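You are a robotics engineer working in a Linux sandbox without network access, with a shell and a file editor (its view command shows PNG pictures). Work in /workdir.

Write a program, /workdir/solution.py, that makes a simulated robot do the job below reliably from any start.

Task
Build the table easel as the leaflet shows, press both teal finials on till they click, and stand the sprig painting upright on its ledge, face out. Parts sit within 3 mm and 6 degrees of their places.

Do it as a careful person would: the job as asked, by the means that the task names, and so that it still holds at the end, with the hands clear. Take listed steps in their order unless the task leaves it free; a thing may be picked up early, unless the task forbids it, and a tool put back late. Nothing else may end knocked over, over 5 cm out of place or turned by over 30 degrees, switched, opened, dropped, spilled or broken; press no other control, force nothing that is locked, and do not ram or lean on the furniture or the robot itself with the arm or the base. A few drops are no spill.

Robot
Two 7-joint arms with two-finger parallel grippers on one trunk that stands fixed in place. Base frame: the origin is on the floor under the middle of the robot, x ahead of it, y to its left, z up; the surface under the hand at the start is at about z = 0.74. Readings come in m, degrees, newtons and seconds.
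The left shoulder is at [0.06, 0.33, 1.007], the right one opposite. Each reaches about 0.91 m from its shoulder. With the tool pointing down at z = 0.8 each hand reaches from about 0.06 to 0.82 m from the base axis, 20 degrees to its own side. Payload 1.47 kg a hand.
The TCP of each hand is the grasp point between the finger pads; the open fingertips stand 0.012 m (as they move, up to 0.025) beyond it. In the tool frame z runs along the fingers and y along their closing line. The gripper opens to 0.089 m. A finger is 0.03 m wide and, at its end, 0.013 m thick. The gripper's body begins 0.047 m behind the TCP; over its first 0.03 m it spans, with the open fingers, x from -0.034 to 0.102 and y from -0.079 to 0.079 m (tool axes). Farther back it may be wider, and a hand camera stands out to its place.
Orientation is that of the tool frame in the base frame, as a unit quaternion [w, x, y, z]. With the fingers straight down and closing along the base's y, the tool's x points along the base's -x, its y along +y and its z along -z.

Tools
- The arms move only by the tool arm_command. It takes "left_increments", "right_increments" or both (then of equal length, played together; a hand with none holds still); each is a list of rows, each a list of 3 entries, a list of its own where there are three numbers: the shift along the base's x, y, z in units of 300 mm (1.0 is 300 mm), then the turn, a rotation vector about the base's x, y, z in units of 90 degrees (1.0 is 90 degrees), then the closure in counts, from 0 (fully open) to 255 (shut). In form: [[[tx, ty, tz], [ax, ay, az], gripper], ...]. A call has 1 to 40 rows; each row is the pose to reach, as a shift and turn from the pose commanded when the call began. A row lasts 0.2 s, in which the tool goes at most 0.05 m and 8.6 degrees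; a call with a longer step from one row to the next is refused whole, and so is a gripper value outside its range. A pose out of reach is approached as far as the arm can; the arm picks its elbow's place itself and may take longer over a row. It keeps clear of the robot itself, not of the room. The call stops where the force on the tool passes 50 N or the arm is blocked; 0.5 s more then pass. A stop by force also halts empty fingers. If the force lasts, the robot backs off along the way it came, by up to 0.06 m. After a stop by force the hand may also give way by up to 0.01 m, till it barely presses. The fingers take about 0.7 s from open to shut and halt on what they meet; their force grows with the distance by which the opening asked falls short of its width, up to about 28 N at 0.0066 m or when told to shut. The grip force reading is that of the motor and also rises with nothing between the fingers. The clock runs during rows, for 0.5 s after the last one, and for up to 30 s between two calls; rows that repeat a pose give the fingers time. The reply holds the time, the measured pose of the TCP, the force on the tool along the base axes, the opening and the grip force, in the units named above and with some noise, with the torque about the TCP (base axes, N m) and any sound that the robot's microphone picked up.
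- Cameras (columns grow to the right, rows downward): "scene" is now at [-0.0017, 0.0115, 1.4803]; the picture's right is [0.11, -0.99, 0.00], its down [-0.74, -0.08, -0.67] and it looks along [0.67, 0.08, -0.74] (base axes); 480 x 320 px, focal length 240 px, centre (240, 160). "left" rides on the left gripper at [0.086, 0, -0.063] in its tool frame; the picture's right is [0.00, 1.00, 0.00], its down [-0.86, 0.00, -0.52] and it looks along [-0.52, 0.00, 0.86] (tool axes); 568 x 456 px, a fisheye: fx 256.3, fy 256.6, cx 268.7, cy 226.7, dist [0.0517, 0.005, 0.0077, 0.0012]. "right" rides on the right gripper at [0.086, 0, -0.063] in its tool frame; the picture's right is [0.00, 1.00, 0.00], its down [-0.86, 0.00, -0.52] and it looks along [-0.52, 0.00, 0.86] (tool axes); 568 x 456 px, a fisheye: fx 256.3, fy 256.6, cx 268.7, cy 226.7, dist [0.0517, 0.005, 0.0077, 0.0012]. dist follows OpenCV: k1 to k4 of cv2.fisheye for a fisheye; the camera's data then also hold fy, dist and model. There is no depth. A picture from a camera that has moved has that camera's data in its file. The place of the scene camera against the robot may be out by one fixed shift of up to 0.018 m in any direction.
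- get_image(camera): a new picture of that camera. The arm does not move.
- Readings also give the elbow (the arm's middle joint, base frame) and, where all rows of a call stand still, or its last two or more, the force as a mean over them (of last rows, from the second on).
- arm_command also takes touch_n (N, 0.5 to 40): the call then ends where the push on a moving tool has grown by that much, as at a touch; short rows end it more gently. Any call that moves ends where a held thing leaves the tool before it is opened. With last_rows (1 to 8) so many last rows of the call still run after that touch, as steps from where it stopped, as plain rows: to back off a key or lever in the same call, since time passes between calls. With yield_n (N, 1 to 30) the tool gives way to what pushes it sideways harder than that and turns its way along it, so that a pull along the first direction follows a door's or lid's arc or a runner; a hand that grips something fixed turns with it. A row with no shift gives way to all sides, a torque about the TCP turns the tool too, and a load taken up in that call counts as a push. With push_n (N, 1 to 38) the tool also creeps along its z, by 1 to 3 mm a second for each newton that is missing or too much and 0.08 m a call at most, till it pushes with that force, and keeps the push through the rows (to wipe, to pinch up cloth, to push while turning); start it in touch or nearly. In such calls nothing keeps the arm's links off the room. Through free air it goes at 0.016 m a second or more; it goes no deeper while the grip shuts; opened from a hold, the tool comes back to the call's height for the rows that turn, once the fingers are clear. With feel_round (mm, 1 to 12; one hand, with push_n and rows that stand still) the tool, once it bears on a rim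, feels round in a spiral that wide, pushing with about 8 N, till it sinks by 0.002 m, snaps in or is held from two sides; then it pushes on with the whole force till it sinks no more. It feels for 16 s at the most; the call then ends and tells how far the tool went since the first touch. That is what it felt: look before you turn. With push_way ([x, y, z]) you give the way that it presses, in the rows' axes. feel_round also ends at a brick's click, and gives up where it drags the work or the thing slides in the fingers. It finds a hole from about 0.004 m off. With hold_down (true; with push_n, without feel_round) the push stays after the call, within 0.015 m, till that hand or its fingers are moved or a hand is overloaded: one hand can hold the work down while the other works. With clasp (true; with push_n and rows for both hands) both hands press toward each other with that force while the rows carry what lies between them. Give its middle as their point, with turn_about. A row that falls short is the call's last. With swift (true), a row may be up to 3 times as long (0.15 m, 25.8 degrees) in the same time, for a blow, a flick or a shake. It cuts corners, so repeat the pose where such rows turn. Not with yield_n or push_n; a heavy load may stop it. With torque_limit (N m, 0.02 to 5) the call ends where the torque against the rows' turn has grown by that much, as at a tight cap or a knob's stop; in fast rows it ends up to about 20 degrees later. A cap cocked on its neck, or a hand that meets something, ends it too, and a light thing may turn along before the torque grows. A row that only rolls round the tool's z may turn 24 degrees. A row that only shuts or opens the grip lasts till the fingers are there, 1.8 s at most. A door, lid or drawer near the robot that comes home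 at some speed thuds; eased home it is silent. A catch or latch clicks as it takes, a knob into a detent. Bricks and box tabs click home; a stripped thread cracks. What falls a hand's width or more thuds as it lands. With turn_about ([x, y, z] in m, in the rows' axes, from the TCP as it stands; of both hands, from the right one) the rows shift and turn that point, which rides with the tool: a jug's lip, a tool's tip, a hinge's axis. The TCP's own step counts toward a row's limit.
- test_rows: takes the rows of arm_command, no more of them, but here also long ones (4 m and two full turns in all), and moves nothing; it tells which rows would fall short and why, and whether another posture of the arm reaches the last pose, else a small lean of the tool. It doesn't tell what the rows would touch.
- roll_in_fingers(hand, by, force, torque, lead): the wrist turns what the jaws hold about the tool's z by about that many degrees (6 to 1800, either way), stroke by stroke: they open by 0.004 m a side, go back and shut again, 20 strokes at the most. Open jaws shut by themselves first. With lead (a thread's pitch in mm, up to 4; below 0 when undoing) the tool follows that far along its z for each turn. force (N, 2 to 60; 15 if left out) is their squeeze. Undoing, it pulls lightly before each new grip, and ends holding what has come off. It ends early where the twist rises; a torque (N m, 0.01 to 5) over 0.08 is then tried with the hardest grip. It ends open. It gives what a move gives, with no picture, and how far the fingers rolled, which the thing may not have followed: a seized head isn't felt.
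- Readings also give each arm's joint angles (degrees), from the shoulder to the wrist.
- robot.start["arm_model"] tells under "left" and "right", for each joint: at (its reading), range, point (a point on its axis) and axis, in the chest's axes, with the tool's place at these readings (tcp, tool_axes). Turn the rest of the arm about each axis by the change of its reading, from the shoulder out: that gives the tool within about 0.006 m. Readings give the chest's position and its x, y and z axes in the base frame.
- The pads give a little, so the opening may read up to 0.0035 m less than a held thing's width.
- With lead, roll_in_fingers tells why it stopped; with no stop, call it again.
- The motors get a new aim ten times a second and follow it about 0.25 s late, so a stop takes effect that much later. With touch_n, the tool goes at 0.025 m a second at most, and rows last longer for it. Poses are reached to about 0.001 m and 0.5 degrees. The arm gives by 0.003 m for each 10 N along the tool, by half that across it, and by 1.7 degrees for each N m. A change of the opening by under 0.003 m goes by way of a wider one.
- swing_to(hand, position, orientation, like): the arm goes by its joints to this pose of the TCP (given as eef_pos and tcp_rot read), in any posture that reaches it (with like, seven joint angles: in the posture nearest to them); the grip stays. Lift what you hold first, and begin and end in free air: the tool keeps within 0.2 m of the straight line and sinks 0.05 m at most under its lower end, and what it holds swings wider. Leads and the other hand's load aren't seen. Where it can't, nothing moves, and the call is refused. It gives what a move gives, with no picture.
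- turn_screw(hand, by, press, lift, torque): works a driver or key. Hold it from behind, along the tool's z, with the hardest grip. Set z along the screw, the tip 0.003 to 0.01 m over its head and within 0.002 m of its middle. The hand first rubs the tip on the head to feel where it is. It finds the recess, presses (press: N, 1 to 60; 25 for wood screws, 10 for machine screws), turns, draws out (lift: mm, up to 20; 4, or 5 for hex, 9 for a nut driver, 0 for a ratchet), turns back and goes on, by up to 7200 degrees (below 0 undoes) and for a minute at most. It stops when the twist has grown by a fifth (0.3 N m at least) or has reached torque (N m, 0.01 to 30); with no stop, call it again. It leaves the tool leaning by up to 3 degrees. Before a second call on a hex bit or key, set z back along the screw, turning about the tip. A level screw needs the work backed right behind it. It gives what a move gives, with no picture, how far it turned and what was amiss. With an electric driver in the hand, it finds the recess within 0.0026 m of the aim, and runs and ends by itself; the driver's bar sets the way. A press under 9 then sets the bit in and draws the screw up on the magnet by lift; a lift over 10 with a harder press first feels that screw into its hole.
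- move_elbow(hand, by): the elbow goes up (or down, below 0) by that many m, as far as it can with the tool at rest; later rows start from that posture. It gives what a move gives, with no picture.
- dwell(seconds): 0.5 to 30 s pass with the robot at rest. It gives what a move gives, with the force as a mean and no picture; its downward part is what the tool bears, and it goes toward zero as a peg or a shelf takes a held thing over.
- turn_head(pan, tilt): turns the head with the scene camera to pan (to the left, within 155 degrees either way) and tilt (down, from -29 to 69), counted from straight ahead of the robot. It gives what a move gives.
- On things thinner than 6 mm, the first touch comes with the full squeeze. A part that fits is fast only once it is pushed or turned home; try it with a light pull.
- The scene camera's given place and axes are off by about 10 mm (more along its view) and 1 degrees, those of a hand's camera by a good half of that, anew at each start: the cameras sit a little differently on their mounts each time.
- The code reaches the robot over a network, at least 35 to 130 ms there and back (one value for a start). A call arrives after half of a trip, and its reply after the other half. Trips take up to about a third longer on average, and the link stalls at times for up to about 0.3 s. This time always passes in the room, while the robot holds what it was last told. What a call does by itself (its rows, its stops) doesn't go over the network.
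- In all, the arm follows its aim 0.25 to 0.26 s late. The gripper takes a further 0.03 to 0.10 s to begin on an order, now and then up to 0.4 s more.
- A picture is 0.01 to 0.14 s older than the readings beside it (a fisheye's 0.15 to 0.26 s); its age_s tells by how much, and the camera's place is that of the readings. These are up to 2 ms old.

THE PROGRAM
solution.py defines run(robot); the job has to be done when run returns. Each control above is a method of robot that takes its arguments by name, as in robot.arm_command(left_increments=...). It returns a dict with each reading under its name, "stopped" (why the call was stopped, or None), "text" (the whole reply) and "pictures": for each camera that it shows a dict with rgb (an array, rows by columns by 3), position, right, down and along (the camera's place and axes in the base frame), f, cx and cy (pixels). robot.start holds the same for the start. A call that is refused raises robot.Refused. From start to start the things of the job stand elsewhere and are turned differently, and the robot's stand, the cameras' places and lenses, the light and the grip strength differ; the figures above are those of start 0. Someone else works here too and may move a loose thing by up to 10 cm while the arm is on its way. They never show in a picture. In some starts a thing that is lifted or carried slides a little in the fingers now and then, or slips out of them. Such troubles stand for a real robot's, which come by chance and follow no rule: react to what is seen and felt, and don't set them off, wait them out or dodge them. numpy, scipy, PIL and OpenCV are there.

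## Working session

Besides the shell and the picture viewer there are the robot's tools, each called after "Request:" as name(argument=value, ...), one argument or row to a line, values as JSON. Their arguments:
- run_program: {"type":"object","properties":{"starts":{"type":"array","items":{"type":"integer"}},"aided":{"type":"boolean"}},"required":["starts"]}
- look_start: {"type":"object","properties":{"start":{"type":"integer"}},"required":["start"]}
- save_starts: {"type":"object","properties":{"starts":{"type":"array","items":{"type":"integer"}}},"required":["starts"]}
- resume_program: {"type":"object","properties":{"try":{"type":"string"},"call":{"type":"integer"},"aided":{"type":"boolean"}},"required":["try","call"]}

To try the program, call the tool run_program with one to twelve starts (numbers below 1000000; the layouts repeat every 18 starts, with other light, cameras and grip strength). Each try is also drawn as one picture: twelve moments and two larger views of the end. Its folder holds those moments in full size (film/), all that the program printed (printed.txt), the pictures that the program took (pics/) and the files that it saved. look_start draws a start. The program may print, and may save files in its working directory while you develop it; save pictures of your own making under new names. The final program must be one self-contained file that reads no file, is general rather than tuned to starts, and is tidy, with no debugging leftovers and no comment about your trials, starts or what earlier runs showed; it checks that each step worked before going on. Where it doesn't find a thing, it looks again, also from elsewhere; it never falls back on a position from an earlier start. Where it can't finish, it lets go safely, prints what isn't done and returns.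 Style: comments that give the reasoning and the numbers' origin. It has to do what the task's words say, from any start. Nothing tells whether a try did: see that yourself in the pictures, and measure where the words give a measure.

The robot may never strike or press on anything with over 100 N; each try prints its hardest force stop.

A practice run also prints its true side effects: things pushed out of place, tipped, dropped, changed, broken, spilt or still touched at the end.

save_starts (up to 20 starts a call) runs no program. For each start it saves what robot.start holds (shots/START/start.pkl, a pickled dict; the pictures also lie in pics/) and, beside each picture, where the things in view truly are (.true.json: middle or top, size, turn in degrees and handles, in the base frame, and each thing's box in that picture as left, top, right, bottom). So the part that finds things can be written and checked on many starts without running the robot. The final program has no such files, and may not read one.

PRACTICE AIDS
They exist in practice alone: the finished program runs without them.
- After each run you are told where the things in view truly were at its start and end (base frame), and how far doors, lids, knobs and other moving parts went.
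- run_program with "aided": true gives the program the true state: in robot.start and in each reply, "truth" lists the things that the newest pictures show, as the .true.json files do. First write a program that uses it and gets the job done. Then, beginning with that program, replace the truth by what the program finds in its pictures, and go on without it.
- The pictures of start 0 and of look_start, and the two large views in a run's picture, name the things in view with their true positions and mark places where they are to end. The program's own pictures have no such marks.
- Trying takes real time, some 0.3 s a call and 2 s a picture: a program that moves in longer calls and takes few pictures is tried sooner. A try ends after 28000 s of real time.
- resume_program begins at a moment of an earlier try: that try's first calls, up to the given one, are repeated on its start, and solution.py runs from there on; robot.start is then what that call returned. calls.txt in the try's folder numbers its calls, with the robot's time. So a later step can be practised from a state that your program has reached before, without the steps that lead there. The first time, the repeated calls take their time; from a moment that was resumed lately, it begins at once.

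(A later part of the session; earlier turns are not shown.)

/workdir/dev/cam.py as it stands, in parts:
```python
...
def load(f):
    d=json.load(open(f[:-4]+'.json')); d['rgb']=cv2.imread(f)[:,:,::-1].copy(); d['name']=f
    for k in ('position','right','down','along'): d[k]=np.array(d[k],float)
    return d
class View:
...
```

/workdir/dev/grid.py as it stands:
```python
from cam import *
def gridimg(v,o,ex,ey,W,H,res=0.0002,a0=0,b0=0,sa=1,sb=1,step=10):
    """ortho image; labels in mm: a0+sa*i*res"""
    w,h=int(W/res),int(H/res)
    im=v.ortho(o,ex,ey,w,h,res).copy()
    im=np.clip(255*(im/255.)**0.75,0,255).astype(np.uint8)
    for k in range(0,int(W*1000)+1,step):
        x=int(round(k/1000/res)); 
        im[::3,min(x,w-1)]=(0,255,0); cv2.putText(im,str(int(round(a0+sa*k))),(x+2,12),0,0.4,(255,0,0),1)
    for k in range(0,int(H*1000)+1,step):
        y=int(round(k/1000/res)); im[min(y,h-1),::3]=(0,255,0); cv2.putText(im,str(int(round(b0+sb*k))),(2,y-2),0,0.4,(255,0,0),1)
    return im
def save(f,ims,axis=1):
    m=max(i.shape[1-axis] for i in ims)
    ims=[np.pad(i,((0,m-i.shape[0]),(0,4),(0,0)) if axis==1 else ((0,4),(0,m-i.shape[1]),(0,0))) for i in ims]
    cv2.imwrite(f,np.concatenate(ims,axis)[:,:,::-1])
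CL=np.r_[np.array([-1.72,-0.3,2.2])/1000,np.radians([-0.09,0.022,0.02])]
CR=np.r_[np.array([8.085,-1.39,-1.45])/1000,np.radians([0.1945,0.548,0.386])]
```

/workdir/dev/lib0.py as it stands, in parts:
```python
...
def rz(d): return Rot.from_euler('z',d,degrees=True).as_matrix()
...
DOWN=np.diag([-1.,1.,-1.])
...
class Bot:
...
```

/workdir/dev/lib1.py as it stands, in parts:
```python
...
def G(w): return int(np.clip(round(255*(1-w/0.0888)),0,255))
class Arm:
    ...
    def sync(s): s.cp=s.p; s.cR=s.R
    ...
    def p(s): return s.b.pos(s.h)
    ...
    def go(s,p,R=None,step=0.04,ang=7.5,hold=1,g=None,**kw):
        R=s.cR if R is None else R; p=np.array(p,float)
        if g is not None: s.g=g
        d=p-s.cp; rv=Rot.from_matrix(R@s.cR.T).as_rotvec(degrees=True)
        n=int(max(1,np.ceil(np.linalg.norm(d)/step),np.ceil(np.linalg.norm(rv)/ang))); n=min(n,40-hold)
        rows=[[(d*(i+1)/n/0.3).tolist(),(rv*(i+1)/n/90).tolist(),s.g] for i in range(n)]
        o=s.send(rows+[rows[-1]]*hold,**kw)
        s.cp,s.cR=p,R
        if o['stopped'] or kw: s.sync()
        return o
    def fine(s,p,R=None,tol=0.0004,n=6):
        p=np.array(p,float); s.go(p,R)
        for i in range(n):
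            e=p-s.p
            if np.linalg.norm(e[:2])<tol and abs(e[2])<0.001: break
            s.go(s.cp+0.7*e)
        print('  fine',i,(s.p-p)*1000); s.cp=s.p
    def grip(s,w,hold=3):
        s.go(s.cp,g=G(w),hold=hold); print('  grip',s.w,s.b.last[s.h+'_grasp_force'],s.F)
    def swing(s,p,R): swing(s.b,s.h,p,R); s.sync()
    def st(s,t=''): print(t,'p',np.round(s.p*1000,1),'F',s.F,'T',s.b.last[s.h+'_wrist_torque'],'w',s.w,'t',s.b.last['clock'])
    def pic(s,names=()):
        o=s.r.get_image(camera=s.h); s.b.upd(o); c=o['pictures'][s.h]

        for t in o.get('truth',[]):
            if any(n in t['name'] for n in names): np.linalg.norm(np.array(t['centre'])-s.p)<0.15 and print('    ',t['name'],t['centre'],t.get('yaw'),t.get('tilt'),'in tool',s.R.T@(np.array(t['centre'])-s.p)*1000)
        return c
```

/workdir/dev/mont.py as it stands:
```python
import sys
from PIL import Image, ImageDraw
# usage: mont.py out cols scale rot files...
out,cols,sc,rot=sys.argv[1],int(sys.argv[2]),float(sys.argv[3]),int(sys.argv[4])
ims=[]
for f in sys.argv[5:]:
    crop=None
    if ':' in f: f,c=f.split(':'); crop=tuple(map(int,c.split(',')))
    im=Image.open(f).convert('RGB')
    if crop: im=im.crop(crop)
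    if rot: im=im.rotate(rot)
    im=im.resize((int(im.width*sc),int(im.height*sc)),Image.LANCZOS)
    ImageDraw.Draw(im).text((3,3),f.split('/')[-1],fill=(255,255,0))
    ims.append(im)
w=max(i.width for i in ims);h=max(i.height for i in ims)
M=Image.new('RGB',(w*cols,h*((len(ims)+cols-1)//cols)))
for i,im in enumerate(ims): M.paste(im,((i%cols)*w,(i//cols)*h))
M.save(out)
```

View /workdir/pics/a.png

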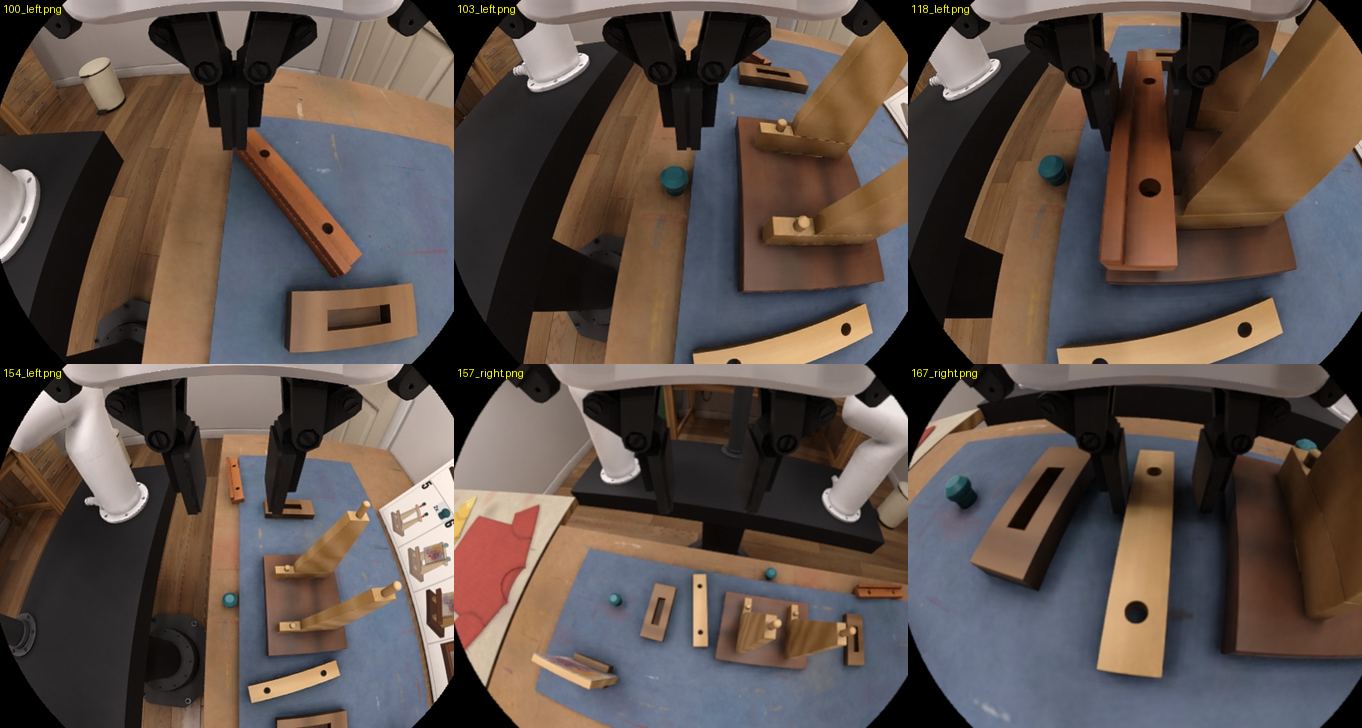

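```bash
cd /workdir; cat >> dev/lib1.py <<'EOF'
def tru(A,name,near):
    A.pic(); c=[t for t in A.b.last['truth'] if name in t['name']]
    t=min(c,key=lambda t:np.linalg.norm(np.array(t['centre'][:2])-near[:2])); print('   truth',t['name'],t['centre'],t['yaw'],t['tilt']); return np.array(t['centre']),t['yaw']
EOF
cat dev/lib0.py dev/kin.py dev/lib1.py > solution.py; cat >> solution.py <<'EOF'
def run(robot):
    b=Bot(robot); L=Arm(b,'left'); Rr=Arm(b,'right'); L.g=255
    FAR=rz(180)@DOWN
    A=L; A.st(); A.pic(['ledge'])
    A.go(A.cp+[0,0,-0.01],step=0.002,touch_n=6); A.st('down'); A.pic(['ledge'])
    A.grip(0.036); A.go([0.4,0.1,0.85],step=0.01); A.pic(['ledge']); A.go([0.33,0.1,0.85]); A.go([0.33,0.1,1.0]); A.pic(['ledge']); A.go([0.35,0.4,1.05])
    A=Rr
    A.go([0.411,-0.02,1.05],rz(192)@DOWN,g=G(0.04)); c,y=tru(A,'rail',A.p)
    A.go([c[0],c[1],0.85],rz(y)@DOWN);c,y=tru(A,'rail',A.p)
    A.fine([c[0],c[1],0.7735],rz(y)@DOWN); A.pic(['rail'])
    A.grip(0); A.pic(['rail'])
    A.go(A.cp+[0,0,0.2],step=0.01); A.st('lifted'); A.pic(['rail'])
    A.go([0.455,0.1,0.975],rz(270)@DOWN,step=0.02); A.pic(['rail'])
    A.fine([0.455,0.1,0.965]); A.pic(['rail'])
    A.go(A.cp+[0,0,-0.03],step=0.002,touch_n=6); A.st('down'); A.pic(['rail'])
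    A.go(A.cp+[0,0,-0.01],step=0.002,touch_n=6); A.st('down'); A.pic(['rail'])
EOF
```

```text
(no output)
```

Request:
resume_program(
  try="009_start8",
  call=98,
  aided=true,
)

```text
start 8: the program ran to its end; ended at 153 s after 36 calls; force stops 0; side effects: te rail is still touched; picture: runs/011_start8/film.png
truly, at the start (base frame, m): easel side middle [0.432, 0.29, 0.841], turned -90.0 degrees; easel side middle [0.432, -0.09, 0.841], turned -90.0 degrees; easel ledge middle [0.445, 0.393, 0.756], turned -17.0 degrees; easel top rail middle [0.411, -0.02, 0.752], turned -168.0 degrees; sprig painting middle [0.567, -0.18, 0.801], turned -90.0 degrees; teal finial middle [0.318, 0.104, 0.751], turned 18.0 degrees; teal finial middle [0.431, -0.176, 0.757], turned 168.0 degrees; easel base middle [0.432, 0.1, 0.755], turned -90.0 degrees; blue project board middle [0.492, 0.1, 0.754], turned -90.0 degrees; table easel leaflet middle [0.762, 0.1, 0.873], turned -90.0 degrees
truly, at the end (base frame, m): easel side middle [0.431, 0.142, 0.843], turned -90.0 degrees; easel side middle [0.431, 0.059, 0.843], turned -91.0 degrees; easel ledge middle [0.326, 0.049, 0.766], turned -9.0 degrees; easel top rail middle [0.456, 0.102, 0.92], turned -90.0 degrees; sprig painting middle [0.567, -0.18, 0.801], turned -90.0 degrees; teal finial middle [0.318, 0.104, 0.751], turned 18.0 degrees; teal finial middle [0.431, -0.176, 0.757], turned 168.0 degrees; easel base middle [0.432, 0.1, 0.755], turned -90.0 degrees; blue project board middle [0.492, 0.1, 0.754], turned -90.0 degrees; table easel leaflet middle [0.762, 0.1, 0.873], turned -90.0 degrees
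 p [393.1  98.3 822.2] F [-0.5 -0.6  0.7] T [-0.01, -0.02, -0.01] w 0.0268 t 112.9
     easel ledge [0.393, 0.098, 0.806] -90.0 0 in tool [ 0.32  0.08 16.2 ]
   >> ["stopped in row 3 (left hand): the force on the tool changed by as much as was asked; the commanded pose now lies on the row's line, as far along as th"]
down p [392.6  98.2 822.2] F [ 0.  -0.2  0.5] T [0.01, 0.01, 0.03] w 0.0268 t 114.2
     easel ledge [0.393, 0.098, 0.806] -90.0 0 in tool [ 0.22 -0.42 16.2 ]
  grip 0.0362 0.0 [ 0.1  -0.06  0.23]
     easel ledge [0.392, 0.099, 0.801] -90.0 26 in tool [ 0.65  7.43 50.21]
   truth easel top rail [0.411, -0.02, 0.752] -168.0 0
   truth easel top rail [0.411, -0.02, 0.752] -168.0 0
  fine 2 [-0.2  0.3 -0.5]
     easel top rail [0.411, -0.02, 0.752] -168.0 0 in tool [ 0.18  0.3  21.  ]
  grip 0.024 28.0 [ 0.26 -0.16  0.26]
     easel top rail [0.411, -0.02, 0.752] -168.0 0 in tool [ 0.22  0.3  21.  ]
lifted p [412.  -21.3 971. ] F [-0.3 -0.5  0. ] T [-0.01, -0.01, -0.01] w 0.024 t 137.0
     easel top rail [0.412, -0.021, 0.95] -168.0 0 in tool [ 0.11 -0.33 21.  ]
     easel top rail [0.456, 0.1, 0.952] -90.0 0 in tool [ 0.1   0.16 21.3 ]
  fine 5 [-0.3 -0.1 -0.9]
     easel top rail [0.455, 0.1, 0.943] -90.0 0 in tool [ 0.13  0.33 21.1 ]
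   >> ["stopped in row 17 (right hand): the force on the tool changed by as much as was asked; the commanded pose now lies on the row's line, as far along as "]
down p [455.8 101.  940.9] F [-0.6  0.5  1.4] T [-0.02, 0.02, -0.01] w 0.024 t 150.7
     easel top rail [0.456, 0.101, 0.92] -90.0 0 in tool [ 0.06  0.14 20.9 ]
   >> ["stopped in row 5 (right hand): the force on the tool changed by as much as was asked; the commanded pose now lies on the row's line, as far along as t"]
down p [455.9 101.5 940.9] F [-0.6  0.3  0.3] T [0.01, 0.02, 0.03] w 0.024 t 152.4
     easel top rail [0.456, 0.102, 0.92] -90.0 0 in tool [ 0.56  0.04 20.9 ]
```

```bash
cd /workdir; cat dev/lib0.py dev/kin.py dev/lib1.py > solution.py; cat >> solution.py <<'EOF'
def run(robot):
    # start 10: base (0.532,0.05)
    b=Bot(robot); L=Arm(b,'left'); Rr=Arm(b,'right')
    FAR=rz(180)@DOWN; X,Y=0.5315,0.05
    for A,sg in ((L,1),(Rr,-1)):
        A.go([A.p[0],A.p[1],1.1])
        A.swing([X+0.024,Y+sg*0.19,1.08],FAR)
        A.go([X+0.024,Y+sg*0.19,0.98],g=G(0.04))
        A.fine([X+0.024,Y+sg*0.19,0.900],n=2); A.grip(0)
        A.go(A.cp+[0,0,0.025],step=0.005); A.pic(['side'])
        A.fine([X+0.024,Y+sg*0.042,0.92],n=3); A.pic(['side'])
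        A.go(A.cp+[0,0,-0.022],step=0.002,touch_n=6); A.st('down')
        A.grip(0.04); A.go(A.cp+[0,0,0.1],step=0.02); A.go([0.44,sg*0.42,1.05])
    A=L
    A.go([0.66,0.274,0.95],rz(60)@DOWN,g=G(0.05)); c,y=tru(A,'ledge',A.p)
    A.go([c[0],c[1],0.85],rz(y+180)@DOWN)
    A.fine([c[0],c[1],0.7735],n=2); A.grip(0)
    A.go(A.cp+[0,0,0.04],step=0.005); A.pic(['ledge'])
    A.go([X-0.1,Y+0.22,0.83],rz(90)@DOWN); A.pic(['ledge'])
    A.go([X-0.1,Y,0.84]); A.go([X-0.032,Y,0.835],step=0.01)
    A.fine([X-0.032,Y,0.827],n=3); A.pic(['ledge'])
    A.go(A.cp+[0,0,-0.018],step=0.002,touch_n=6); A.st('down'); A.pic(['ledge'])
    A.grip(0.036); A.go([X-0.032,Y,0.85],step=0.01); A.go([X-0.1,Y,0.85]); A.go([X-0.1,Y,1.0]); A.pic(['ledge']); A.go([0.35,0.4,1.05])
    A=Rr
    A.go([0.669,0.0,1.05],rz(278)@DOWN,g=G(0.04)); c,y=tru(A,'rail',A.p)
    A.go([c[0],c[1],0.85],rz(y+180)@DOWN,step=0.02)
    A.fine([c[0],c[1],0.7735],n=2); A.grip(0)
    A.go(A.cp+[0,0,0.2],step=0.02); A.go([X+0.024,Y,0.975],rz(270)@DOWN,step=0.02)
    A.fine([X+0.024,Y,0.965],n=3); A.pic(['rail'])
    A.go(A.cp+[0,0,-0.03],step=0.002,touch_n=6); A.st('down'); A.pic(['rail'])
    A.grip(0.04); A.go(A.cp+[0,0,0.06],step=0.02)
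    A.go([0.527,-0.254,1.0],rz(180)@DOWN); c,y=tru(A,'finial',A.p)
    A.go([c[0],c[1],0.85]);A.pic()
    A.go([c[0],c[1],0.80]);A.pic()
    A.fine([c[0],c[1],0.779],n=3); A.pic(['fin']); A.grip(0); A.pic(['fin'])
    A.go(A.cp+[0,0,0.2],step=0.02); A.pic(['fin']); A.go([X+0.024,Y-0.042,0.98],step=0.02)
    A.fine([X+0.024,Y-0.042,0.972],n=3); A.pic(['fin'])
    A.go(A.cp+[0,0,-0.03],step=0.002,touch_n=3); A.st('down'); A.pic(['fin'])
    for i in range(10):
        A.go(A.cp+[0,0,-0.001],hold=2); A.st('press')
    A.pic(['fin'])
EOF
```

```text
(no output)
```

Request:
run_program(
  starts=[10],
  aided=true,
)

```text
start 10: the program ran to its end; ended at 162 s after 110 calls; force stops 0; side effects: te knob1 is still touched; picture: runs/012_start10/film.png
truly, at the start (base frame, m): easel side middle [0.531, 0.24, 0.841], turned -90.0 degrees; easel side middle [0.532, -0.14, 0.841], turned -90.0 degrees; easel ledge middle [0.703, 0.274, 0.756], turned -120.0 degrees; easel top rail middle [0.669, 0.023, 0.752], turned 98.0 degrees; sprig painting middle [0.667, -0.23, 0.801], turned -90.0 degrees; teal finial middle [0.442, 0.084, 0.757], turned -63.0 degrees; teal finial middle [0.527, -0.254, 0.757], turned 178.0 degrees; red t-shirt middle [0.562, -0.7, 0.742]; easel base middle [0.532, 0.05, 0.755], turned -90.0 degrees; blue project board middle [0.592, 0.05, 0.754], turned -90.0 degrees
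truly, at the end (base frame, m): easel side middle [0.531, 0.092, 0.843], turned -90.0 degrees; easel side middle [0.532, 0.008, 0.843], turned -90.0 degrees; easel ledge middle [0.552, 0.277, 0.77], turned -111.0 degrees; easel top rail middle [0.672, 0.023, 0.752], turned 96.0 degrees; sprig painting middle [0.667, -0.23, 0.801], turned -90.0 degrees; teal finial middle [0.442, 0.084, 0.757], turned -63.0 degrees; teal finial middle [0.557, 0.009, 0.938], turned 178.0 degrees; easel base middle [0.532, 0.05, 0.755], turned -90.0 degrees; blue project board middle [0.592, 0.05, 0.754], turned -90.0 degrees; table easel leaflet middle [0.862, 0.05, 0.873], turned -90.0 degrees
 ledge [0.552, 0.277, 0.77] -111.0 10 in tool [  -6.78 -122.02   60.62]
  fine 2 [-0.4 -0.4  0.1]
down p [499.1  50.4 808.8] F [0.1 0.  0.1] T [0.02, -0.01, -0.03] w 0.0001 t 81.9
  grip 0.0361 0.0 [0.12 0.06 0.01]
   >> ['right hand out of reach, approached as far as the arm can: row 13 (row 13: the arm is stretched; short by 0.005 m and 1.0 degrees)']
   truth easel top rail [0.669, 0.023, 0.752] 98.0 0
  fine 1 [-4.5 -3.4 -2.8]
  grip 0.0236 21.7 [-0.98 -2.25  8.25]
   >> ['right hand out of reach, approached as far as the arm can: row 11 (row 11: the arm is stretched; short by 0.015 m and 0.0 degrees)']
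  fine 2 [ 0.6  0.2 -0.6]
down p [555.7  49.9 934.1] F [-0.7  0.4 -0.3] T [0.01, -0.01, -0.01] w 0.0 t 120.6
  grip 0.0401 0.1 [-0.15 -0.27 -0.15]
   truth teal finial [0.527, -0.254, 0.757] 178.0 0
  fine 2 [-0.1 -0.3  0.1]
     teal finial [0.527, -0.254, 0.757] 178.0 0 in tool [-0.08 -0.3  22.1 ]
  grip 0.0227 28.3 [-0.14  0.08  0.03]
     teal finial [0.527, -0.254, 0.758] 178.0 0 in tool [-0.07 -0.3  21.1 ]
     teal finial [0.527, -0.255, 0.958] 178.0 0 in tool [ 0.23  0.3  21.1 ]
  fine 2 [-0.1 -0.6  0.4]
     teal finial [0.556, 0.007, 0.951] 178.0 0 in tool [ 0.43  0.4  21.4 ]
   >> ['heard: snap', "stopped in row 10 (right hand): the force on the tool changed by as much as was asked; the commanded pose now lies on the row's line, as far along as "]
down p [556.    7.9 958.7] F [-0.3  0.6 -0.4] T [0.0, -0.02, -0.03] w 0.0227 t 149.1
     teal finial [0.557, 0.008, 0.938] 178.0 0 in tool [ 0.83 -0.06 20.71]
press p [555.5   7.9 958.7] F [0.39 0.17 1.39] T [0.04, 0.0, -0.01] w 0.0227 t 150.5
press p [555.6   8.  958.7] F [ 0.03 -0.51  3.82] T [-0.04, 0.0, 0.0] w 0.0227 t 151.7
press p [555.6   7.6 958.7] F [-0.2   0.06  4.83] T [0.03, 0.0, 0.01] w 0.0227 t 153.0
press p [555.6   7.6 958.6] F [-0.27 -0.22  4.69] T [-0.02, 0.03, 0.01] w 0.0227 t 154.2
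press p [555.7   8.1 958.6] F [-0.62 -0.26  6.48] T [-0.06, 0.04, 0.01] w 0.0227 t 155.4
press p [555.8   7.9 958.6] F [-0.55 -0.17  7.88] T [-0.08, 0.03, -0.02] w 0.0227 t 156.7
press p [556.1   7.8 958.6] F [-1.16 -0.36  8.76] T [-0.03, 0.07, 0.0] w 0.0227 t 157.9
press p [556.4   8.3 958.6] F [-1.31 -0.34 10.9 ] T [-0.12, 0.03, 0.01] w 0.0227 t 159.1
press p [556.4   8.3 958.6] F [-1.12 -0.76 10.96] T [-0.11, 0.06, 0.0] w 0.0227 t 160.4
press p [556.3   8.4 958.6] F [-0.86 -0.54 12.38] T [-0.08, 0.08, 0.03] w 0.0227 t 161.6
     teal finial [0.557, 0.009, 0.938] 178.0 0 in tool [ 0.41 -0.52 20.61]
```

```bash
cd /workdir; cat $(ls -d runs/* | tail -1)/printed.txt | head -36 | cut -c1-130; tail -1 $(ls -d runs/* | tail -1)/calls.txt
```

```text
swing [0.56 0.24 1.08] [10.  5. -0. 92. -0. 83. 10.] 0.0001 -> [12.1, 5.0, -1.9, 92.5, 0.0, 82.3, 10.2] [0.5558, 0.2399, 1.08] Non
  fine 1 [0.2 0.2 0.1]
  grip 0.0118 27.7 [-0.08 -0.06 -0.03]
     easel side [0.531, 0.24, 0.866] -90.0 0 in tool [-24.36   0.43  59.2 ]
  fine 1 [-0.3  0.   0. ]
     easel side [0.531, 0.092, 0.861] -90.0 0 in tool [-24.44  -0.14  58.9 ]
   >> ["stopped in row 13 (left hand): the force on the tool changed by as much as was asked; the commanded pose now lies on the r
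down p [555.4  91.8 902.3] F [-0.8 -0.1  1. ] T [0.0, -0.01, 0.06] w 0.0118 t 19.1
  grip 0.04 0.1 [ 0.22  0.   -0.02]
swing [ 0.56 -0.14  1.08] [21. 11.  0. 85. -0. 84. 21.] 0.0001 -> [17.8, 10.6, 3.6, 85.5, -0.6, 83.8, 21.4] [0.5553, -0.1399, 1.07
  fine 1 [-0.4  0.8 -0.1]
  grip 0.0124 27.9 [ 0.1   0.02 -0.04]
     easel side [0.532, -0.14, 0.866] -90.0 0 in tool [-23.62   0.31  59.25]
  fine 2 [ 0.7 -0.8  0.3]
     easel side [0.531, 0.092, 0.843] -90.0 0 in tool [-24.86 -84.9   77.3 ]
     easel side [0.532, 0.007, 0.861] -90.0 0 in tool [-24.2   0.1  59.3]
down p [555.4   8.  901.8] F [-2.3 -1.2  4.6] T [-0.09, 0.11, -0.05] w 0.0124 t 46.7
  grip 0.0397 0.0 [ 0.06 -0.22  0.05]
   truth easel ledge [0.703, 0.274, 0.756] -120.0 0
  fine 1 [ 0.2 -0.2  0.6]
  grip 0.0269 27.7 [-0.13  0.02  0.04]
     easel ledge [0.703, 0.273, 0.797] -120.0 0 in tool [ 0.29  0.04 17.3 ]
   >> ['stopped in row 8 (left hand): the held thing left the tool; the commanded pose is now the measured one']
     easel ledge [0.552, 0.277, 0.77] -111.0 10 in tool [  -6.78 -122.02   60.62]
  fine 2 [-0.4 -0.4  0.1]
down p [499.1  50.4 808.8] F [0.1 0.  0.1] T [0.02, -0.01, -0.03] w 0.0001 t 81.9
  grip 0.0361 0.0 [0.12 0.06 0.01]
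   >> ['right hand out of reach, approached as far as the arm can: row 13 (row 13: the arm is stretched; short by 0.005 m and 1.0 
   truth easel top rail [0.669, 0.023, 0.752] 98.0 0
  fine 1 [-4.5 -3.4 -2.8]
  grip 0.0236 21.7 [-0.98 -2.25  8.25]
   >> ['right hand out of reach, approached as far as the arm can: row 11 (row 11: the arm is stretched; short by 0.015 m and 0.0 
  fine 2 [ 0.6  0.2 -0.6]
down p [555.7  49.9 934.1] F [-0.7  0.4 -0.3] T [0.01, -0.01, -0.01] w 0.0 t 120.6
  grip 0.0401 0.1 [-0.15 -0.27 -0.15]
   truth teal finial [0.527, -0.254, 0.757] 178.0 0
110 161.7 s get_image
```

```bash
cd /workdir; sed -n '36,52p' runs/012_start10/calls.txt | tr '\n' ';'; sed -i "s/if o\['stopped'\] or kw: s.sync()/if o['stopped'] or kw or 'out of reach' in o['text']: s.sync()/" dev/lib1.py; cat dev/lib0.py dev/kin.py dev/lib1.py > solution.py; cat >> solution.py <<'EOF'
def run(robot):
    # start 10: base (0.532,0.05)
    b=Bot(robot); L=Arm(b,'left'); Rr=Arm(b,'right'); L.g=255
    FAR=rz(180)@DOWN; X,Y=0.5315,0.05
    A=L; A.st()
    A.go([X-0.1,Y+0.22,0.83],rz(90)@DOWN); A.pic(['ledge'])
    A.go([X-0.1,Y,0.84]); A.go([X-0.032,Y,0.835],step=0.01)
    A.fine([X-0.032,Y,0.827],n=3); A.pic(['ledge'])
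    A.go(A.cp+[0,0,-0.018],step=0.002,touch_n=6); A.st('down'); A.pic(['ledge'])
    A.grip(0.036); A.go([X-0.032,Y,0.85],step=0.01); A.go([X-0.1,Y,0.85]); A.go([X-0.1,Y,1.0]); A.pic(['ledge'])
    A.go([0.64,0.1,1.0],rz(98)@DOWN,g=G(0.04)); A.go([0.669,0.023,0.95]); c,y=tru(A,'rail',A.p)
    A.go([c[0],c[1],0.85],rz(y)@DOWN,step=0.02)
    A.fine([c[0],c[1],0.7735],n=2); A.grip(0)
    A.go(A.cp+[0,0,0.1],step=0.02); A.go([0.64,0.04,0.975],step=0.02); A.go([X+0.024,Y,0.975],rz(90)@DOWN,step=0.02)
    A.fine([X+0.024,Y,0.965],n=3); A.pic(['rail'])
    A.go(A.cp+[0,0,-0.03],step=0.002,touch_n=6); A.st('down'); A.pic(['rail'])
    A.grip(0.04); A.go(A.cp+[0,0,0.06],step=0.02)
    for A,f,sg,yw in ((L,[0.442,0.084],1,90),(Rr,[0.527,-0.254],-1,180)):
        A.go([f[0],f[1],1.02],rz(yw)@DOWN,g=G(0.04)); c,y=tru(A,'finial',A.p)
        A.go([c[0],c[1],0.85],step=0.005,touch_n=3);A.pic()
        A.fine([c[0],c[1],0.779],n=3); A.grip(0); A.pic(['fin'])
        A.go(A.cp+[0,0,0.2],step=0.02); A.pic(['fin']); A.go([X+0.024,Y+sg*0.042,0.98],step=0.02)
        A.fine([X+0.024,Y+sg*0.042,0.972],n=3); A.pic(['fin'])
        A.go(A.cp+[0,0,-0.03],step=0.002,touch_n=3); A.st('down'); A.pic(['fin'])
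        A.go(A.cp+[0,0,-0.01],step=0.001,touch_n=15); A.st('down'); A.pic(['fin'])
        A.grip(0.04); A.go(A.cp+[0,0,0.06],step=0.02); A.go([0.44,sg*0.42,1.05])
    print('painting')
    A.go([0.667,-0.23,0.95],rz(270)@DOWN,g=G(0.04)); A.pic(['paint'])
    A.fine([0.667,-0.23,0.858],n=3); A.grip(0); A.pic(['paint'])
    A.go(A.cp+[0,0,0.025],step=0.005); A.pic(['paint'])
    A.go([X-0.1,-0.23,0.89],step=0.02); A.go([X-0.1,Y,0.925],step=0.02); A.pic(['paint'])
    A.go([X-0.029,Y,0.925],step=0.004,touch_n=3); A.st(); A.pic(['paint'])
    A.go(A.cp+[0,0,-0.03],step=0.002,touch_n=3); A.st('down'); A.pic(['paint'])
EOF
```

```text
36 59.8 s arm_command;37 61.0 s arm_command;38 62.0 s arm_command;39 63.1 s arm_command;40 64.9 s arm_command;41 67.5 s arm_command;42 67.6 s get_image;43 70.2 s arm_command;44 70.3 s get_image;45 72.5 s arm_command;46 74.7 s arm_command;47 75.8 s arm_command;48 76.8 s arm_command;49 78.0 s arm_command;50 79.0 s arm_command;51 79.1 s get_image;52 81.9 s arm_command;
```

Request:
resume_program(
  try="012_start10",
  call=42,
  aided=true,
)

```text
start 10: the program ran to its end; ended at 218 s after 102 calls; force stops 0; side effects: te knob0 on the floor; te rail is still touched; picture: runs/013_start10/film.png
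truly, at the start (base frame, m): easel side middle [0.531, 0.24, 0.841], turned -90.0 degrees; easel side middle [0.532, -0.14, 0.841], turned -90.0 degrees; easel ledge middle [0.703, 0.274, 0.756], turned -120.0 degrees; easel top rail middle [0.669, 0.023, 0.752], turned 98.0 degrees; sprig painting middle [0.667, -0.23, 0.801], turned -90.0 degrees; teal finial middle [0.442, 0.084, 0.757], turned -63.0 degrees; teal finial middle [0.527, -0.254, 0.757], turned 178.0 degrees; red t-shirt middle [0.562, -0.7, 0.742]; easel base middle [0.532, 0.05, 0.755], turned -90.0 degrees; blue project board middle [0.592, 0.05, 0.754], turned -90.0 degrees
truly, at the end (base frame, m): easel side middle [0.532, 0.092, 0.843], turned -90.0 degrees; easel side middle [0.531, 0.008, 0.843], turned -90.0 degrees; easel ledge middle [0.552, 0.276, 0.77], turned -112.0 degrees; easel top rail middle [0.556, 0.05, 0.92], turned 89.0 degrees; sprig painting middle [0.544, -0.231, 0.797], turned -90.0 degrees; teal finial middle [-0.327, 0.79, 0.011], turned 81.0 degrees; teal finial middle [0.556, 0.009, 0.938], turned 178.0 degrees; easel base middle [0.532, 0.05, 0.755], turned -90.0 degrees; blue project board middle [0.592, 0.05, 0.754], turned -90.0 degrees; table easel leaflet middle [0.862, 0.05, 0.873], turned -90.0 degrees
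l top rail [0.556, 0.05, 0.92] 90.0 0 in tool [-0.16 -0.34 21.8 ]
  grip 0.04 0.0 [ 0.07 -0.04 -0.11]
   truth teal finial [0.442, 0.084, 0.757] -63.0 0
  fine 2 [4.6 0.  5.2]
  grip 0.0226 27.8 [ 9.43  8.3  31.67]
     teal finial [0.45, 0.084, 0.757] -60.0 0 in tool [-0.74  0.13 29.52]
     teal finial [0.433, 0.084, 0.936] -60.0 1 in tool [ 0.04  0.24 29.5 ]
  fine 2 [-0.4  0.  -0.6]
     teal finial [0.555, 0.092, 0.942] -60.0 1 in tool [ 0.04  0.14 29.4 ]
   >> ["stopped in row 4 (left hand): the force on the tool changed by as much as was asked; the commanded pose now lies on the row's line, as far along as th"]
down p [555.2  91.7 968.9] F [0.5 0.4 0.5] T [-0.02, 0.0, 0.01] w 0.0226 t 142.0
     teal finial [0.555, 0.092, 0.939] -60.0 1 in tool [-0.26  0.24 29.9 ]
down p [556.8  90.  968.5] F [-2.2 -0.5 13.4] T [0.03, 0.07, -0.03] w 0.0226 t 145.2
     teal finial [0.557, 0.09, 0.939] -60.0 1 in tool [-0.08  0.22 29.5 ]
  grip 0.0405 0.4 [-0.13  0.1   0.2 ]
   >> ['heard: thud, thud, thud, thud']
   truth teal finial [0.527, -0.254, 0.757] 178.0 0
  fine 2 [ 0.7  0.8 -0.3]
  grip 0.0226 26.9 [-0.03  0.    0.05]
     teal finial [0.527, -0.253, 0.758] 178.0 0 in tool [-0.7 -0.2 20.7]
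     teal finial [0.526, -0.254, 0.958] 178.0 0 in tool [-0.56 -0.2  20.3 ]
  fine 2 [ 0.1  0.3 -0.6]
     teal finial [0.555, 0.008, 0.951] 178.0 0 in tool [-0.6  0.3 20.4]
   >> ['heard: snap', "stopped in row 10 (right hand): the force on the tool changed by as much as was asked; the commanded pose now lies on the row's line, as far along as "]
down p [556.3   8.1 958.1] F [0.1 0.1 0.3] T [-0.03, -0.02, 0.0] w 0.0226 t 180.4
     teal finial [0.555, 0.008, 0.938] 178.0 0 in tool [-1.3   0.06 20.1 ]
down p [556.7   8.9 958. ] F [-1.4 -1.4 11.9] T [-0.16, 0.09, 0.01] w 0.0226 t 183.5
     teal finial [0.556, 0.009, 0.938] 177.0 0 in tool [-0.82 -0.06 20.  ]
  grip 0.0403 0.0 [0.05 0.26 0.28]
painting
     sprig painting [0.667, -0.23, 0.801] -90.0 90 in tool [  1.49   1.3  139.9 ]
  fine 2 [ 0.1  0.4 -0.8]
  grip 0.0119 27.3 [-0.08 -0.11  0.09]
     sprig painting [0.667, -0.23, 0.801] -90.0 90 in tool [-0.   -0.02 56.2 ]
     sprig painting [0.668, -0.23, 0.826] -90.0 90 in tool [-0.    0.28 56.4 ]
   >> ['stopped in row 13 (right hand): the held thing left the tool; the commanded pose is now the measured one']
 p [503.   50.1 924.8] F [-0.2  0.4  0.2] T [-0.01, 0.05, 0.02] w 0.0 t 214.1
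down p [502.4  49.6 894.2] F [-0.1  0.3  0. ] T [0.0, -0.05, -0.03] w 0.0 t 218.3
```

```bash
cd /workdir; cat $(ls -d runs/* | tail -1)/printed.txt | head -26 | cut -c1-130; tail -1 $(ls -d runs/* | tail -1)/calls.txt
```

```text
 p [703.4 273.8 814.3] F [ 0.2  0.7 -0.1] T [-0.03, -0.01, 0.0] w 0.0272 t 66.3
   >> ['stopped in row 8 (left hand): the held thing left the tool; the commanded pose is now the measured one']
     easel ledge [0.552, 0.276, 0.77] -112.0 10 in tool [  -5.75 -121.83   60.24]
  fine 2 [-0.3  0.4  0. ]
down p [499.4  50.3 808.9] F [ 1.5  0.6 -0.5] T [-0.02, -0.01, 0.0] w 0.0 t 80.3
  grip 0.0358 0.0 [ 0.   -0.1  -0.21]
   truth easel top rail [0.669, 0.023, 0.752] 98.0 0
  fine 1 [ 0.5 -0.1  0.2]
  grip 0.0241 27.5 [ 0.09  0.06 -0.04]
  fine 2 [0.6 0.2 0.6]
     easel top rail [0.556, 0.05, 0.944] 90.0 0 in tool [ 0.11  0.19 21.6 ]
   >> ["stopped in row 16 (left hand): the force on the tool changed by as much as was asked; the commanded pose now lies on the r
down p [555.6  49.9 941.8] F [ 0.2 -0.5  1.1] T [-0.01, 0.02, 0.06] w 0.0241 t 111.6
     easel top rail [0.556, 0.05, 0.92] 90.0 0 in tool [-0.16 -0.34 21.8 ]
  grip 0.04 0.0 [ 0.07 -0.04 -0.11]
   truth teal finial [0.442, 0.084, 0.757] -63.0 0
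  fine 2 [4.6 0.  5.2]
  grip 0.0226 27.8 [ 9.43  8.3  31.67]
     teal finial [0.45, 0.084, 0.757] -60.0 0 in tool [-0.74  0.13 29.52]
     teal finial [0.433, 0.084, 0.936] -60.0 1 in tool [ 0.04  0.24 29.5 ]
  fine 2 [-0.4  0.  -0.6]
     teal finial [0.555, 0.092, 0.942] -60.0 1 in tool [ 0.04  0.14 29.4 ]
   >> ["stopped in row 4 (left hand): the force on the tool changed by as much as was asked; the commanded pose now lies on the ro
down p [555.2  91.7 968.9] F [0.5 0.4 0.5] T [-0.02, 0.0, 0.01] w 0.0226 t 142.0
     teal finial [0.555, 0.092, 0.939] -60.0 1 in tool [-0.26  0.24 29.9 ]
down p [556.8  90.  968.5] F [-2.2 -0.5 13.4] T [0.03, 0.07, -0.03] w 0.0226 t 145.2
144 218.4 s get_image
```

```bash
cd /workdir; ls runs/013_start10/pics/*.png | sed 's/.*\///' | tr '\n' ' '; cd runs/013_start10/pics;  F=($(ls *_left.png)); G=($(ls *_right.png)); python3 /workdir/dev/mont.py /workdir/pics/a.png 4 0.75 180 ${F[-6]} ${F[-5]} ${F[-3]} ${F[-1]} ${G[2]} ${G[4]} ${G[6]} ${G[-3]}; sed -n '84,108p' ../calls.txt | tr '\n' ';'; ls ../film
```

```text
054_left.png 057_left.png 065_left.png 068_left.png 074_left.png 078_left.png 094_left.png 096_left.png 101_left.png 104_left.png 111_left.png 113_left.png 120_left.png 122_left.png 124_left.png 130_right.png 133_right.png 139_right.png 142_right.png 147_right.png 150_right.png 152_right.png 158_right.png 164_right.png 167_right.png 170_right.png 173_right.png 175_right.png 84 126.8 s arm_command;85 127.8 s arm_command;86 129.4 s arm_command;87 131.2 s arm_command;88 131.3 s get_image;89 134.1 s arm_command;90 134.3 s get_image;91 136.3 s arm_command;92 137.3 s arm_command;93 138.3 s arm_command;94 139.5 s arm_command;95 140.5 s arm_command;96 140.7 s get_image;97 142.0 s arm_command;98 142.1 s get_image;99 145.2 s arm_command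;100 145.3 s get_image;101 147.4 s arm_command;102 148.8 s arm_command;103 151.5 s arm_command;104 153.4 s arm_command;105 153.6 s get_image;106 161.4 s arm_command;107 161.5 s get_image;108 162.8 s arm_command;00_0s.png
01_19s.png
02_36s.png
03_48s.png
04_64s.png
05_80s.png
06_96s.png
07_113s.png
08_139s.png
09_161s.png
10_191s.png
11_218s.png
```

View /workdir/pics/a.png

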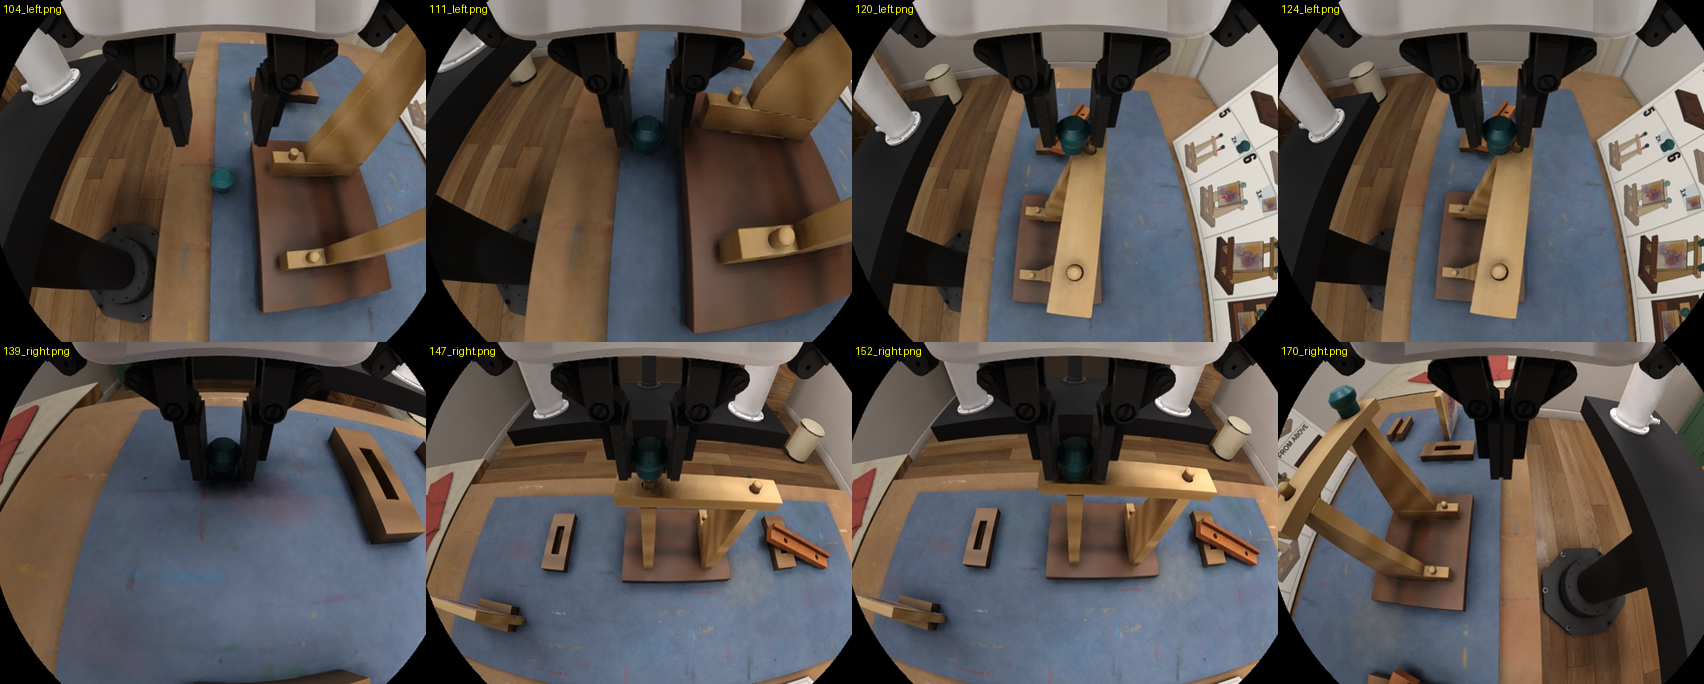

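```bash
cd /workdir; cat dev/lib0.py dev/kin.py dev/lib1.py > solution.py; cat >> solution.py <<'EOF'
def run(robot):
    b=Bot(robot); L=Arm(b,'left'); Rr=Arm(b,'right'); L.g=255
    A=L; A.st(); A.pic(['fin'])
    for i in range(22):
        A.go(A.cp+[0,0,-0.001 if i>7 else -0.0005],hold=2); A.st('press')
    A.pic(['fin'])
    A.go(A.p+[0,0,0.0],hold=2); A.sync()
    A.grip(0.04); A.pic(['fin'])
    A.go(A.cp+[0,0,0.02],step=0.005); A.pic(['fin'])
EOF
```

```text
(no output)
```

Request:
resume_program(
  try="013_start10",
  call=96,
  aided=true,
)

```text
start 10: the program ran to its end; ended at 170 s after 29 calls; force stops 0; side effects: te ledge is still touched; picture: runs/014_start10/film.png
truly, at the start (base frame, m): easel side middle [0.531, 0.24, 0.841], turned -90.0 degrees; easel side middle [0.532, -0.14, 0.841], turned -90.0 degrees; easel ledge middle [0.703, 0.274, 0.756], turned -120.0 degrees; easel top rail middle [0.669, 0.023, 0.752], turned 98.0 degrees; sprig painting middle [0.667, -0.23, 0.801], turned -90.0 degrees; teal finial middle [0.442, 0.084, 0.757], turned -63.0 degrees; teal finial middle [0.527, -0.254, 0.757], turned 178.0 degrees; red t-shirt middle [0.562, -0.7, 0.742]; easel base middle [0.532, 0.05, 0.755], turned -90.0 degrees; blue project board middle [0.592, 0.05, 0.754], turned -90.0 degrees
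truly, at the end (base frame, m): easel side middle [0.64, 0.077, 0.846], turned -114.0 degrees; easel side middle [0.601, 0.003, 0.843], turned -114.0 degrees; easel ledge middle [0.59, 0.052, 0.801], turned -116.0 degrees; easel top rail middle [0.646, 0.029, 0.921], turned 59.0 degrees; sprig painting middle [0.667, -0.23, 0.801], turned -90.0 degrees; teal finial middle [0.441, 0.083, 0.757], turned -57.0 degrees; teal finial middle [0.527, -0.254, 0.757], turned 178.0 degrees; blue project board middle [0.592, 0.05, 0.754], turned -90.0 degrees; easel base middle [0.618, 0.041, 0.755], turned -114.0 degrees; table easel leaflet middle [0.862, 0.05, 0.873], turned -90.0 degrees; red t-shirt middle [0.562, -0.7, 0.742]
 p [554.8  92.4 809.6] F [-2.1  1.2  0.6] T [-0.02, 0.01, -0.04] w 0.0004 t 136.9
     teal finial [0.441, 0.083, 0.757] -57.0 0 in tool [  9.  113.6  53.1]
press p [554.4  92.3 808.9] F [-2.01  0.29  0.66] T [-0.02, 0.0, -0.01] w 0.0004 t 138.3
press p [554.4  92.3 807.8] F [-3.31  1.01  1.55] T [0.01, -0.01, -0.05] w 0.0004 t 139.6
press p [554.4  92.3 807.7] F [-3.09  0.46  1.08] T [-0.01, 0.0, -0.07] w 0.0004 t 140.9
press p [554.4  92.4 807.1] F [-3.64  0.85  1.6 ] T [0.01, 0.0, -0.04] w 0.0004 t 142.1
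press p [554.4  92.4 806.9] F [-3.51  0.96  1.31] T [0.04, 0.02, -0.03] w 0.0004 t 143.3
press p [554.3  92.6 805.9] F [-3.73  1.34  1.54] T [0.0, 0.01, -0.03] w 0.0004 t 144.6
press p [554.3  92.7 805.6] F [-3.58  0.72  1.1 ] T [-0.03, 0.01, -0.01] w 0.0004 t 145.8
press p [553.8  93.1 804.5] F [-3.77  1.2   1.17] T [-0.03, 0.07, -0.02] w 0.0004 t 147.0
press p [554.1  92.4 803.4] F [-4.51  1.79  1.42] T [0.02, -0.01, -0.05] w 0.0004 t 148.3
press p [554.   92.7 803. ] F [-3.21  1.34  0.7 ] T [0.0, 0.01, -0.03] w 0.0004 t 149.7
press p [553.9  93.1 801.5] F [-3.35  1.34  0.93] T [-0.01, 0.03, -0.04] w 0.0004 t 150.9
press p [554.2  92.8 801. ] F [-4.2   2.21  1.34] T [-0.02, 0.0, -0.05] w 0.0004 t 152.2
press p [554.2  92.5 799.7] F [-4.18  1.66  1.55] T [-0.03, -0.02, -0.08] w 0.0004 t 153.4
press p [554.   93.  798.2] F [-3.88  1.53  0.77] T [0.01, 0.0, -0.03] w 0.0004 t 154.7
press p [553.5  92.8 797.5] F [-4.25  1.54  1.41] T [-0.02, -0.02, -0.03] w 0.0004 t 155.9
press p [553.5  92.7 797.3] F [-3.95  1.48  0.8 ] T [-0.04, -0.01, -0.03] w 0.0004 t 157.1
press p [554.2  92.9 796.1] F [-4.35  1.49  1.06] T [-0.04, 0.0, -0.07] w 0.0004 t 158.3
press p [554.   92.5 795.3] F [-4.16  2.44  1.74] T [-0.05, 0.0, 0.01] w 0.0004 t 159.6
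press p [554.   92.8 794.4] F [-3.7   1.13  1.12] T [-0.05, 0.01, -0.04] w 0.0004 t 160.8
press p [553.8  92.8 793.3] F [-4.41  2.29  1.93] T [-0.07, -0.06, -0.09] w 0.0004 t 162.0
press p [553.9  93.1 792.5] F [-3.91  1.5   1.45] T [-0.05, -0.01, -0.07] w 0.0004 t 163.3
press p [553.9  93.  791.7] F [-4.4   2.23  2.68] T [-0.06, -0.04, 0.0] w 0.0004 t 164.5
     teal finial [0.441, 0.083, 0.757] -57.0 0 in tool [  9.63 112.88  34.87]
  grip 0.0397 0.1 [-2.4   0.91  0.56]
     teal finial [0.441, 0.083, 0.757] -57.0 0 in tool [ 10.03 112.58  33.67]
     teal finial [0.441, 0.083, 0.757] -57.0 0 in tool [  9.1  113.55  54.27]
```

```bash
cd /workdir
cat > dev/t2.py <<'EOF'
from grid import *
ims=[]
# finial seen from the side (run 5 pic 6? use low views)
for f,c,o,ex in (('runs/006_start8/pics/024_left.png',CL,[0.318-0.001,0.104-0.02-0.001,0.77],[0,1,0]),):
    pass
v=View(load('runs/004_start8/pics/040_right.png'),CR)
ims.append(gridimg(v,[0.561,-0.18+0.06,0.86],[0,-1,0],[0,0,-1],0.12,0.125,0.0003,60,860,-1,-1))
v=View(load('runs/005_start8/pics/016_left.png'),CL)
ims.append(gridimg(v,[0.567-0.04,-0.18+0.03,0.86],[1,0,0],[0,0,-1],0.08,0.125,0.0003,-40,860,1,-1))
v=View(load('runs/006_start8/pics/005_left.png'),CL)
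ims.append(gridimg(v,[0.432+0.06,0.29+0.04,0.762],[0,-1,0],[-1,0,0],0.08,0.125,0.0003,40,60,-1,-1))
v=View(load('runs/003_start8/pics/011_left.png'),CL)
save('pics/a.png',ims)
a=cv2.imread('pics/a.png')[:,:,::-1]
ims=[]
for f,box in (('runs/013_start10/pics/170_right.png',(440,340,520,420)),('runs/010_start8/pics/167_right.png',(470,260,540,330)),('runs/013_start10/pics/120_left.png',(230,230,320,320)),('runs/003_start8/pics/011_left.png',(175,50,315,150))):
    im=cv2.imread(f)[:,:,::-1][box[1]:box[3],box[0]:box[2]][::-1,::-1]; s=360/im.shape[0]
    ims.append((255*(cv2.resize(im,None,fx=s,fy=s,interpolation=cv2.INTER_CUBIC)/255.)**0.7).astype(np.uint8))
save('pics/b.png',ims); b=cv2.imread('pics/b.png')[:,:,::-1]
save('pics/a.png',[a,b],0)
EOF
python3 dev/t2.py
```

```text
(no output)
```

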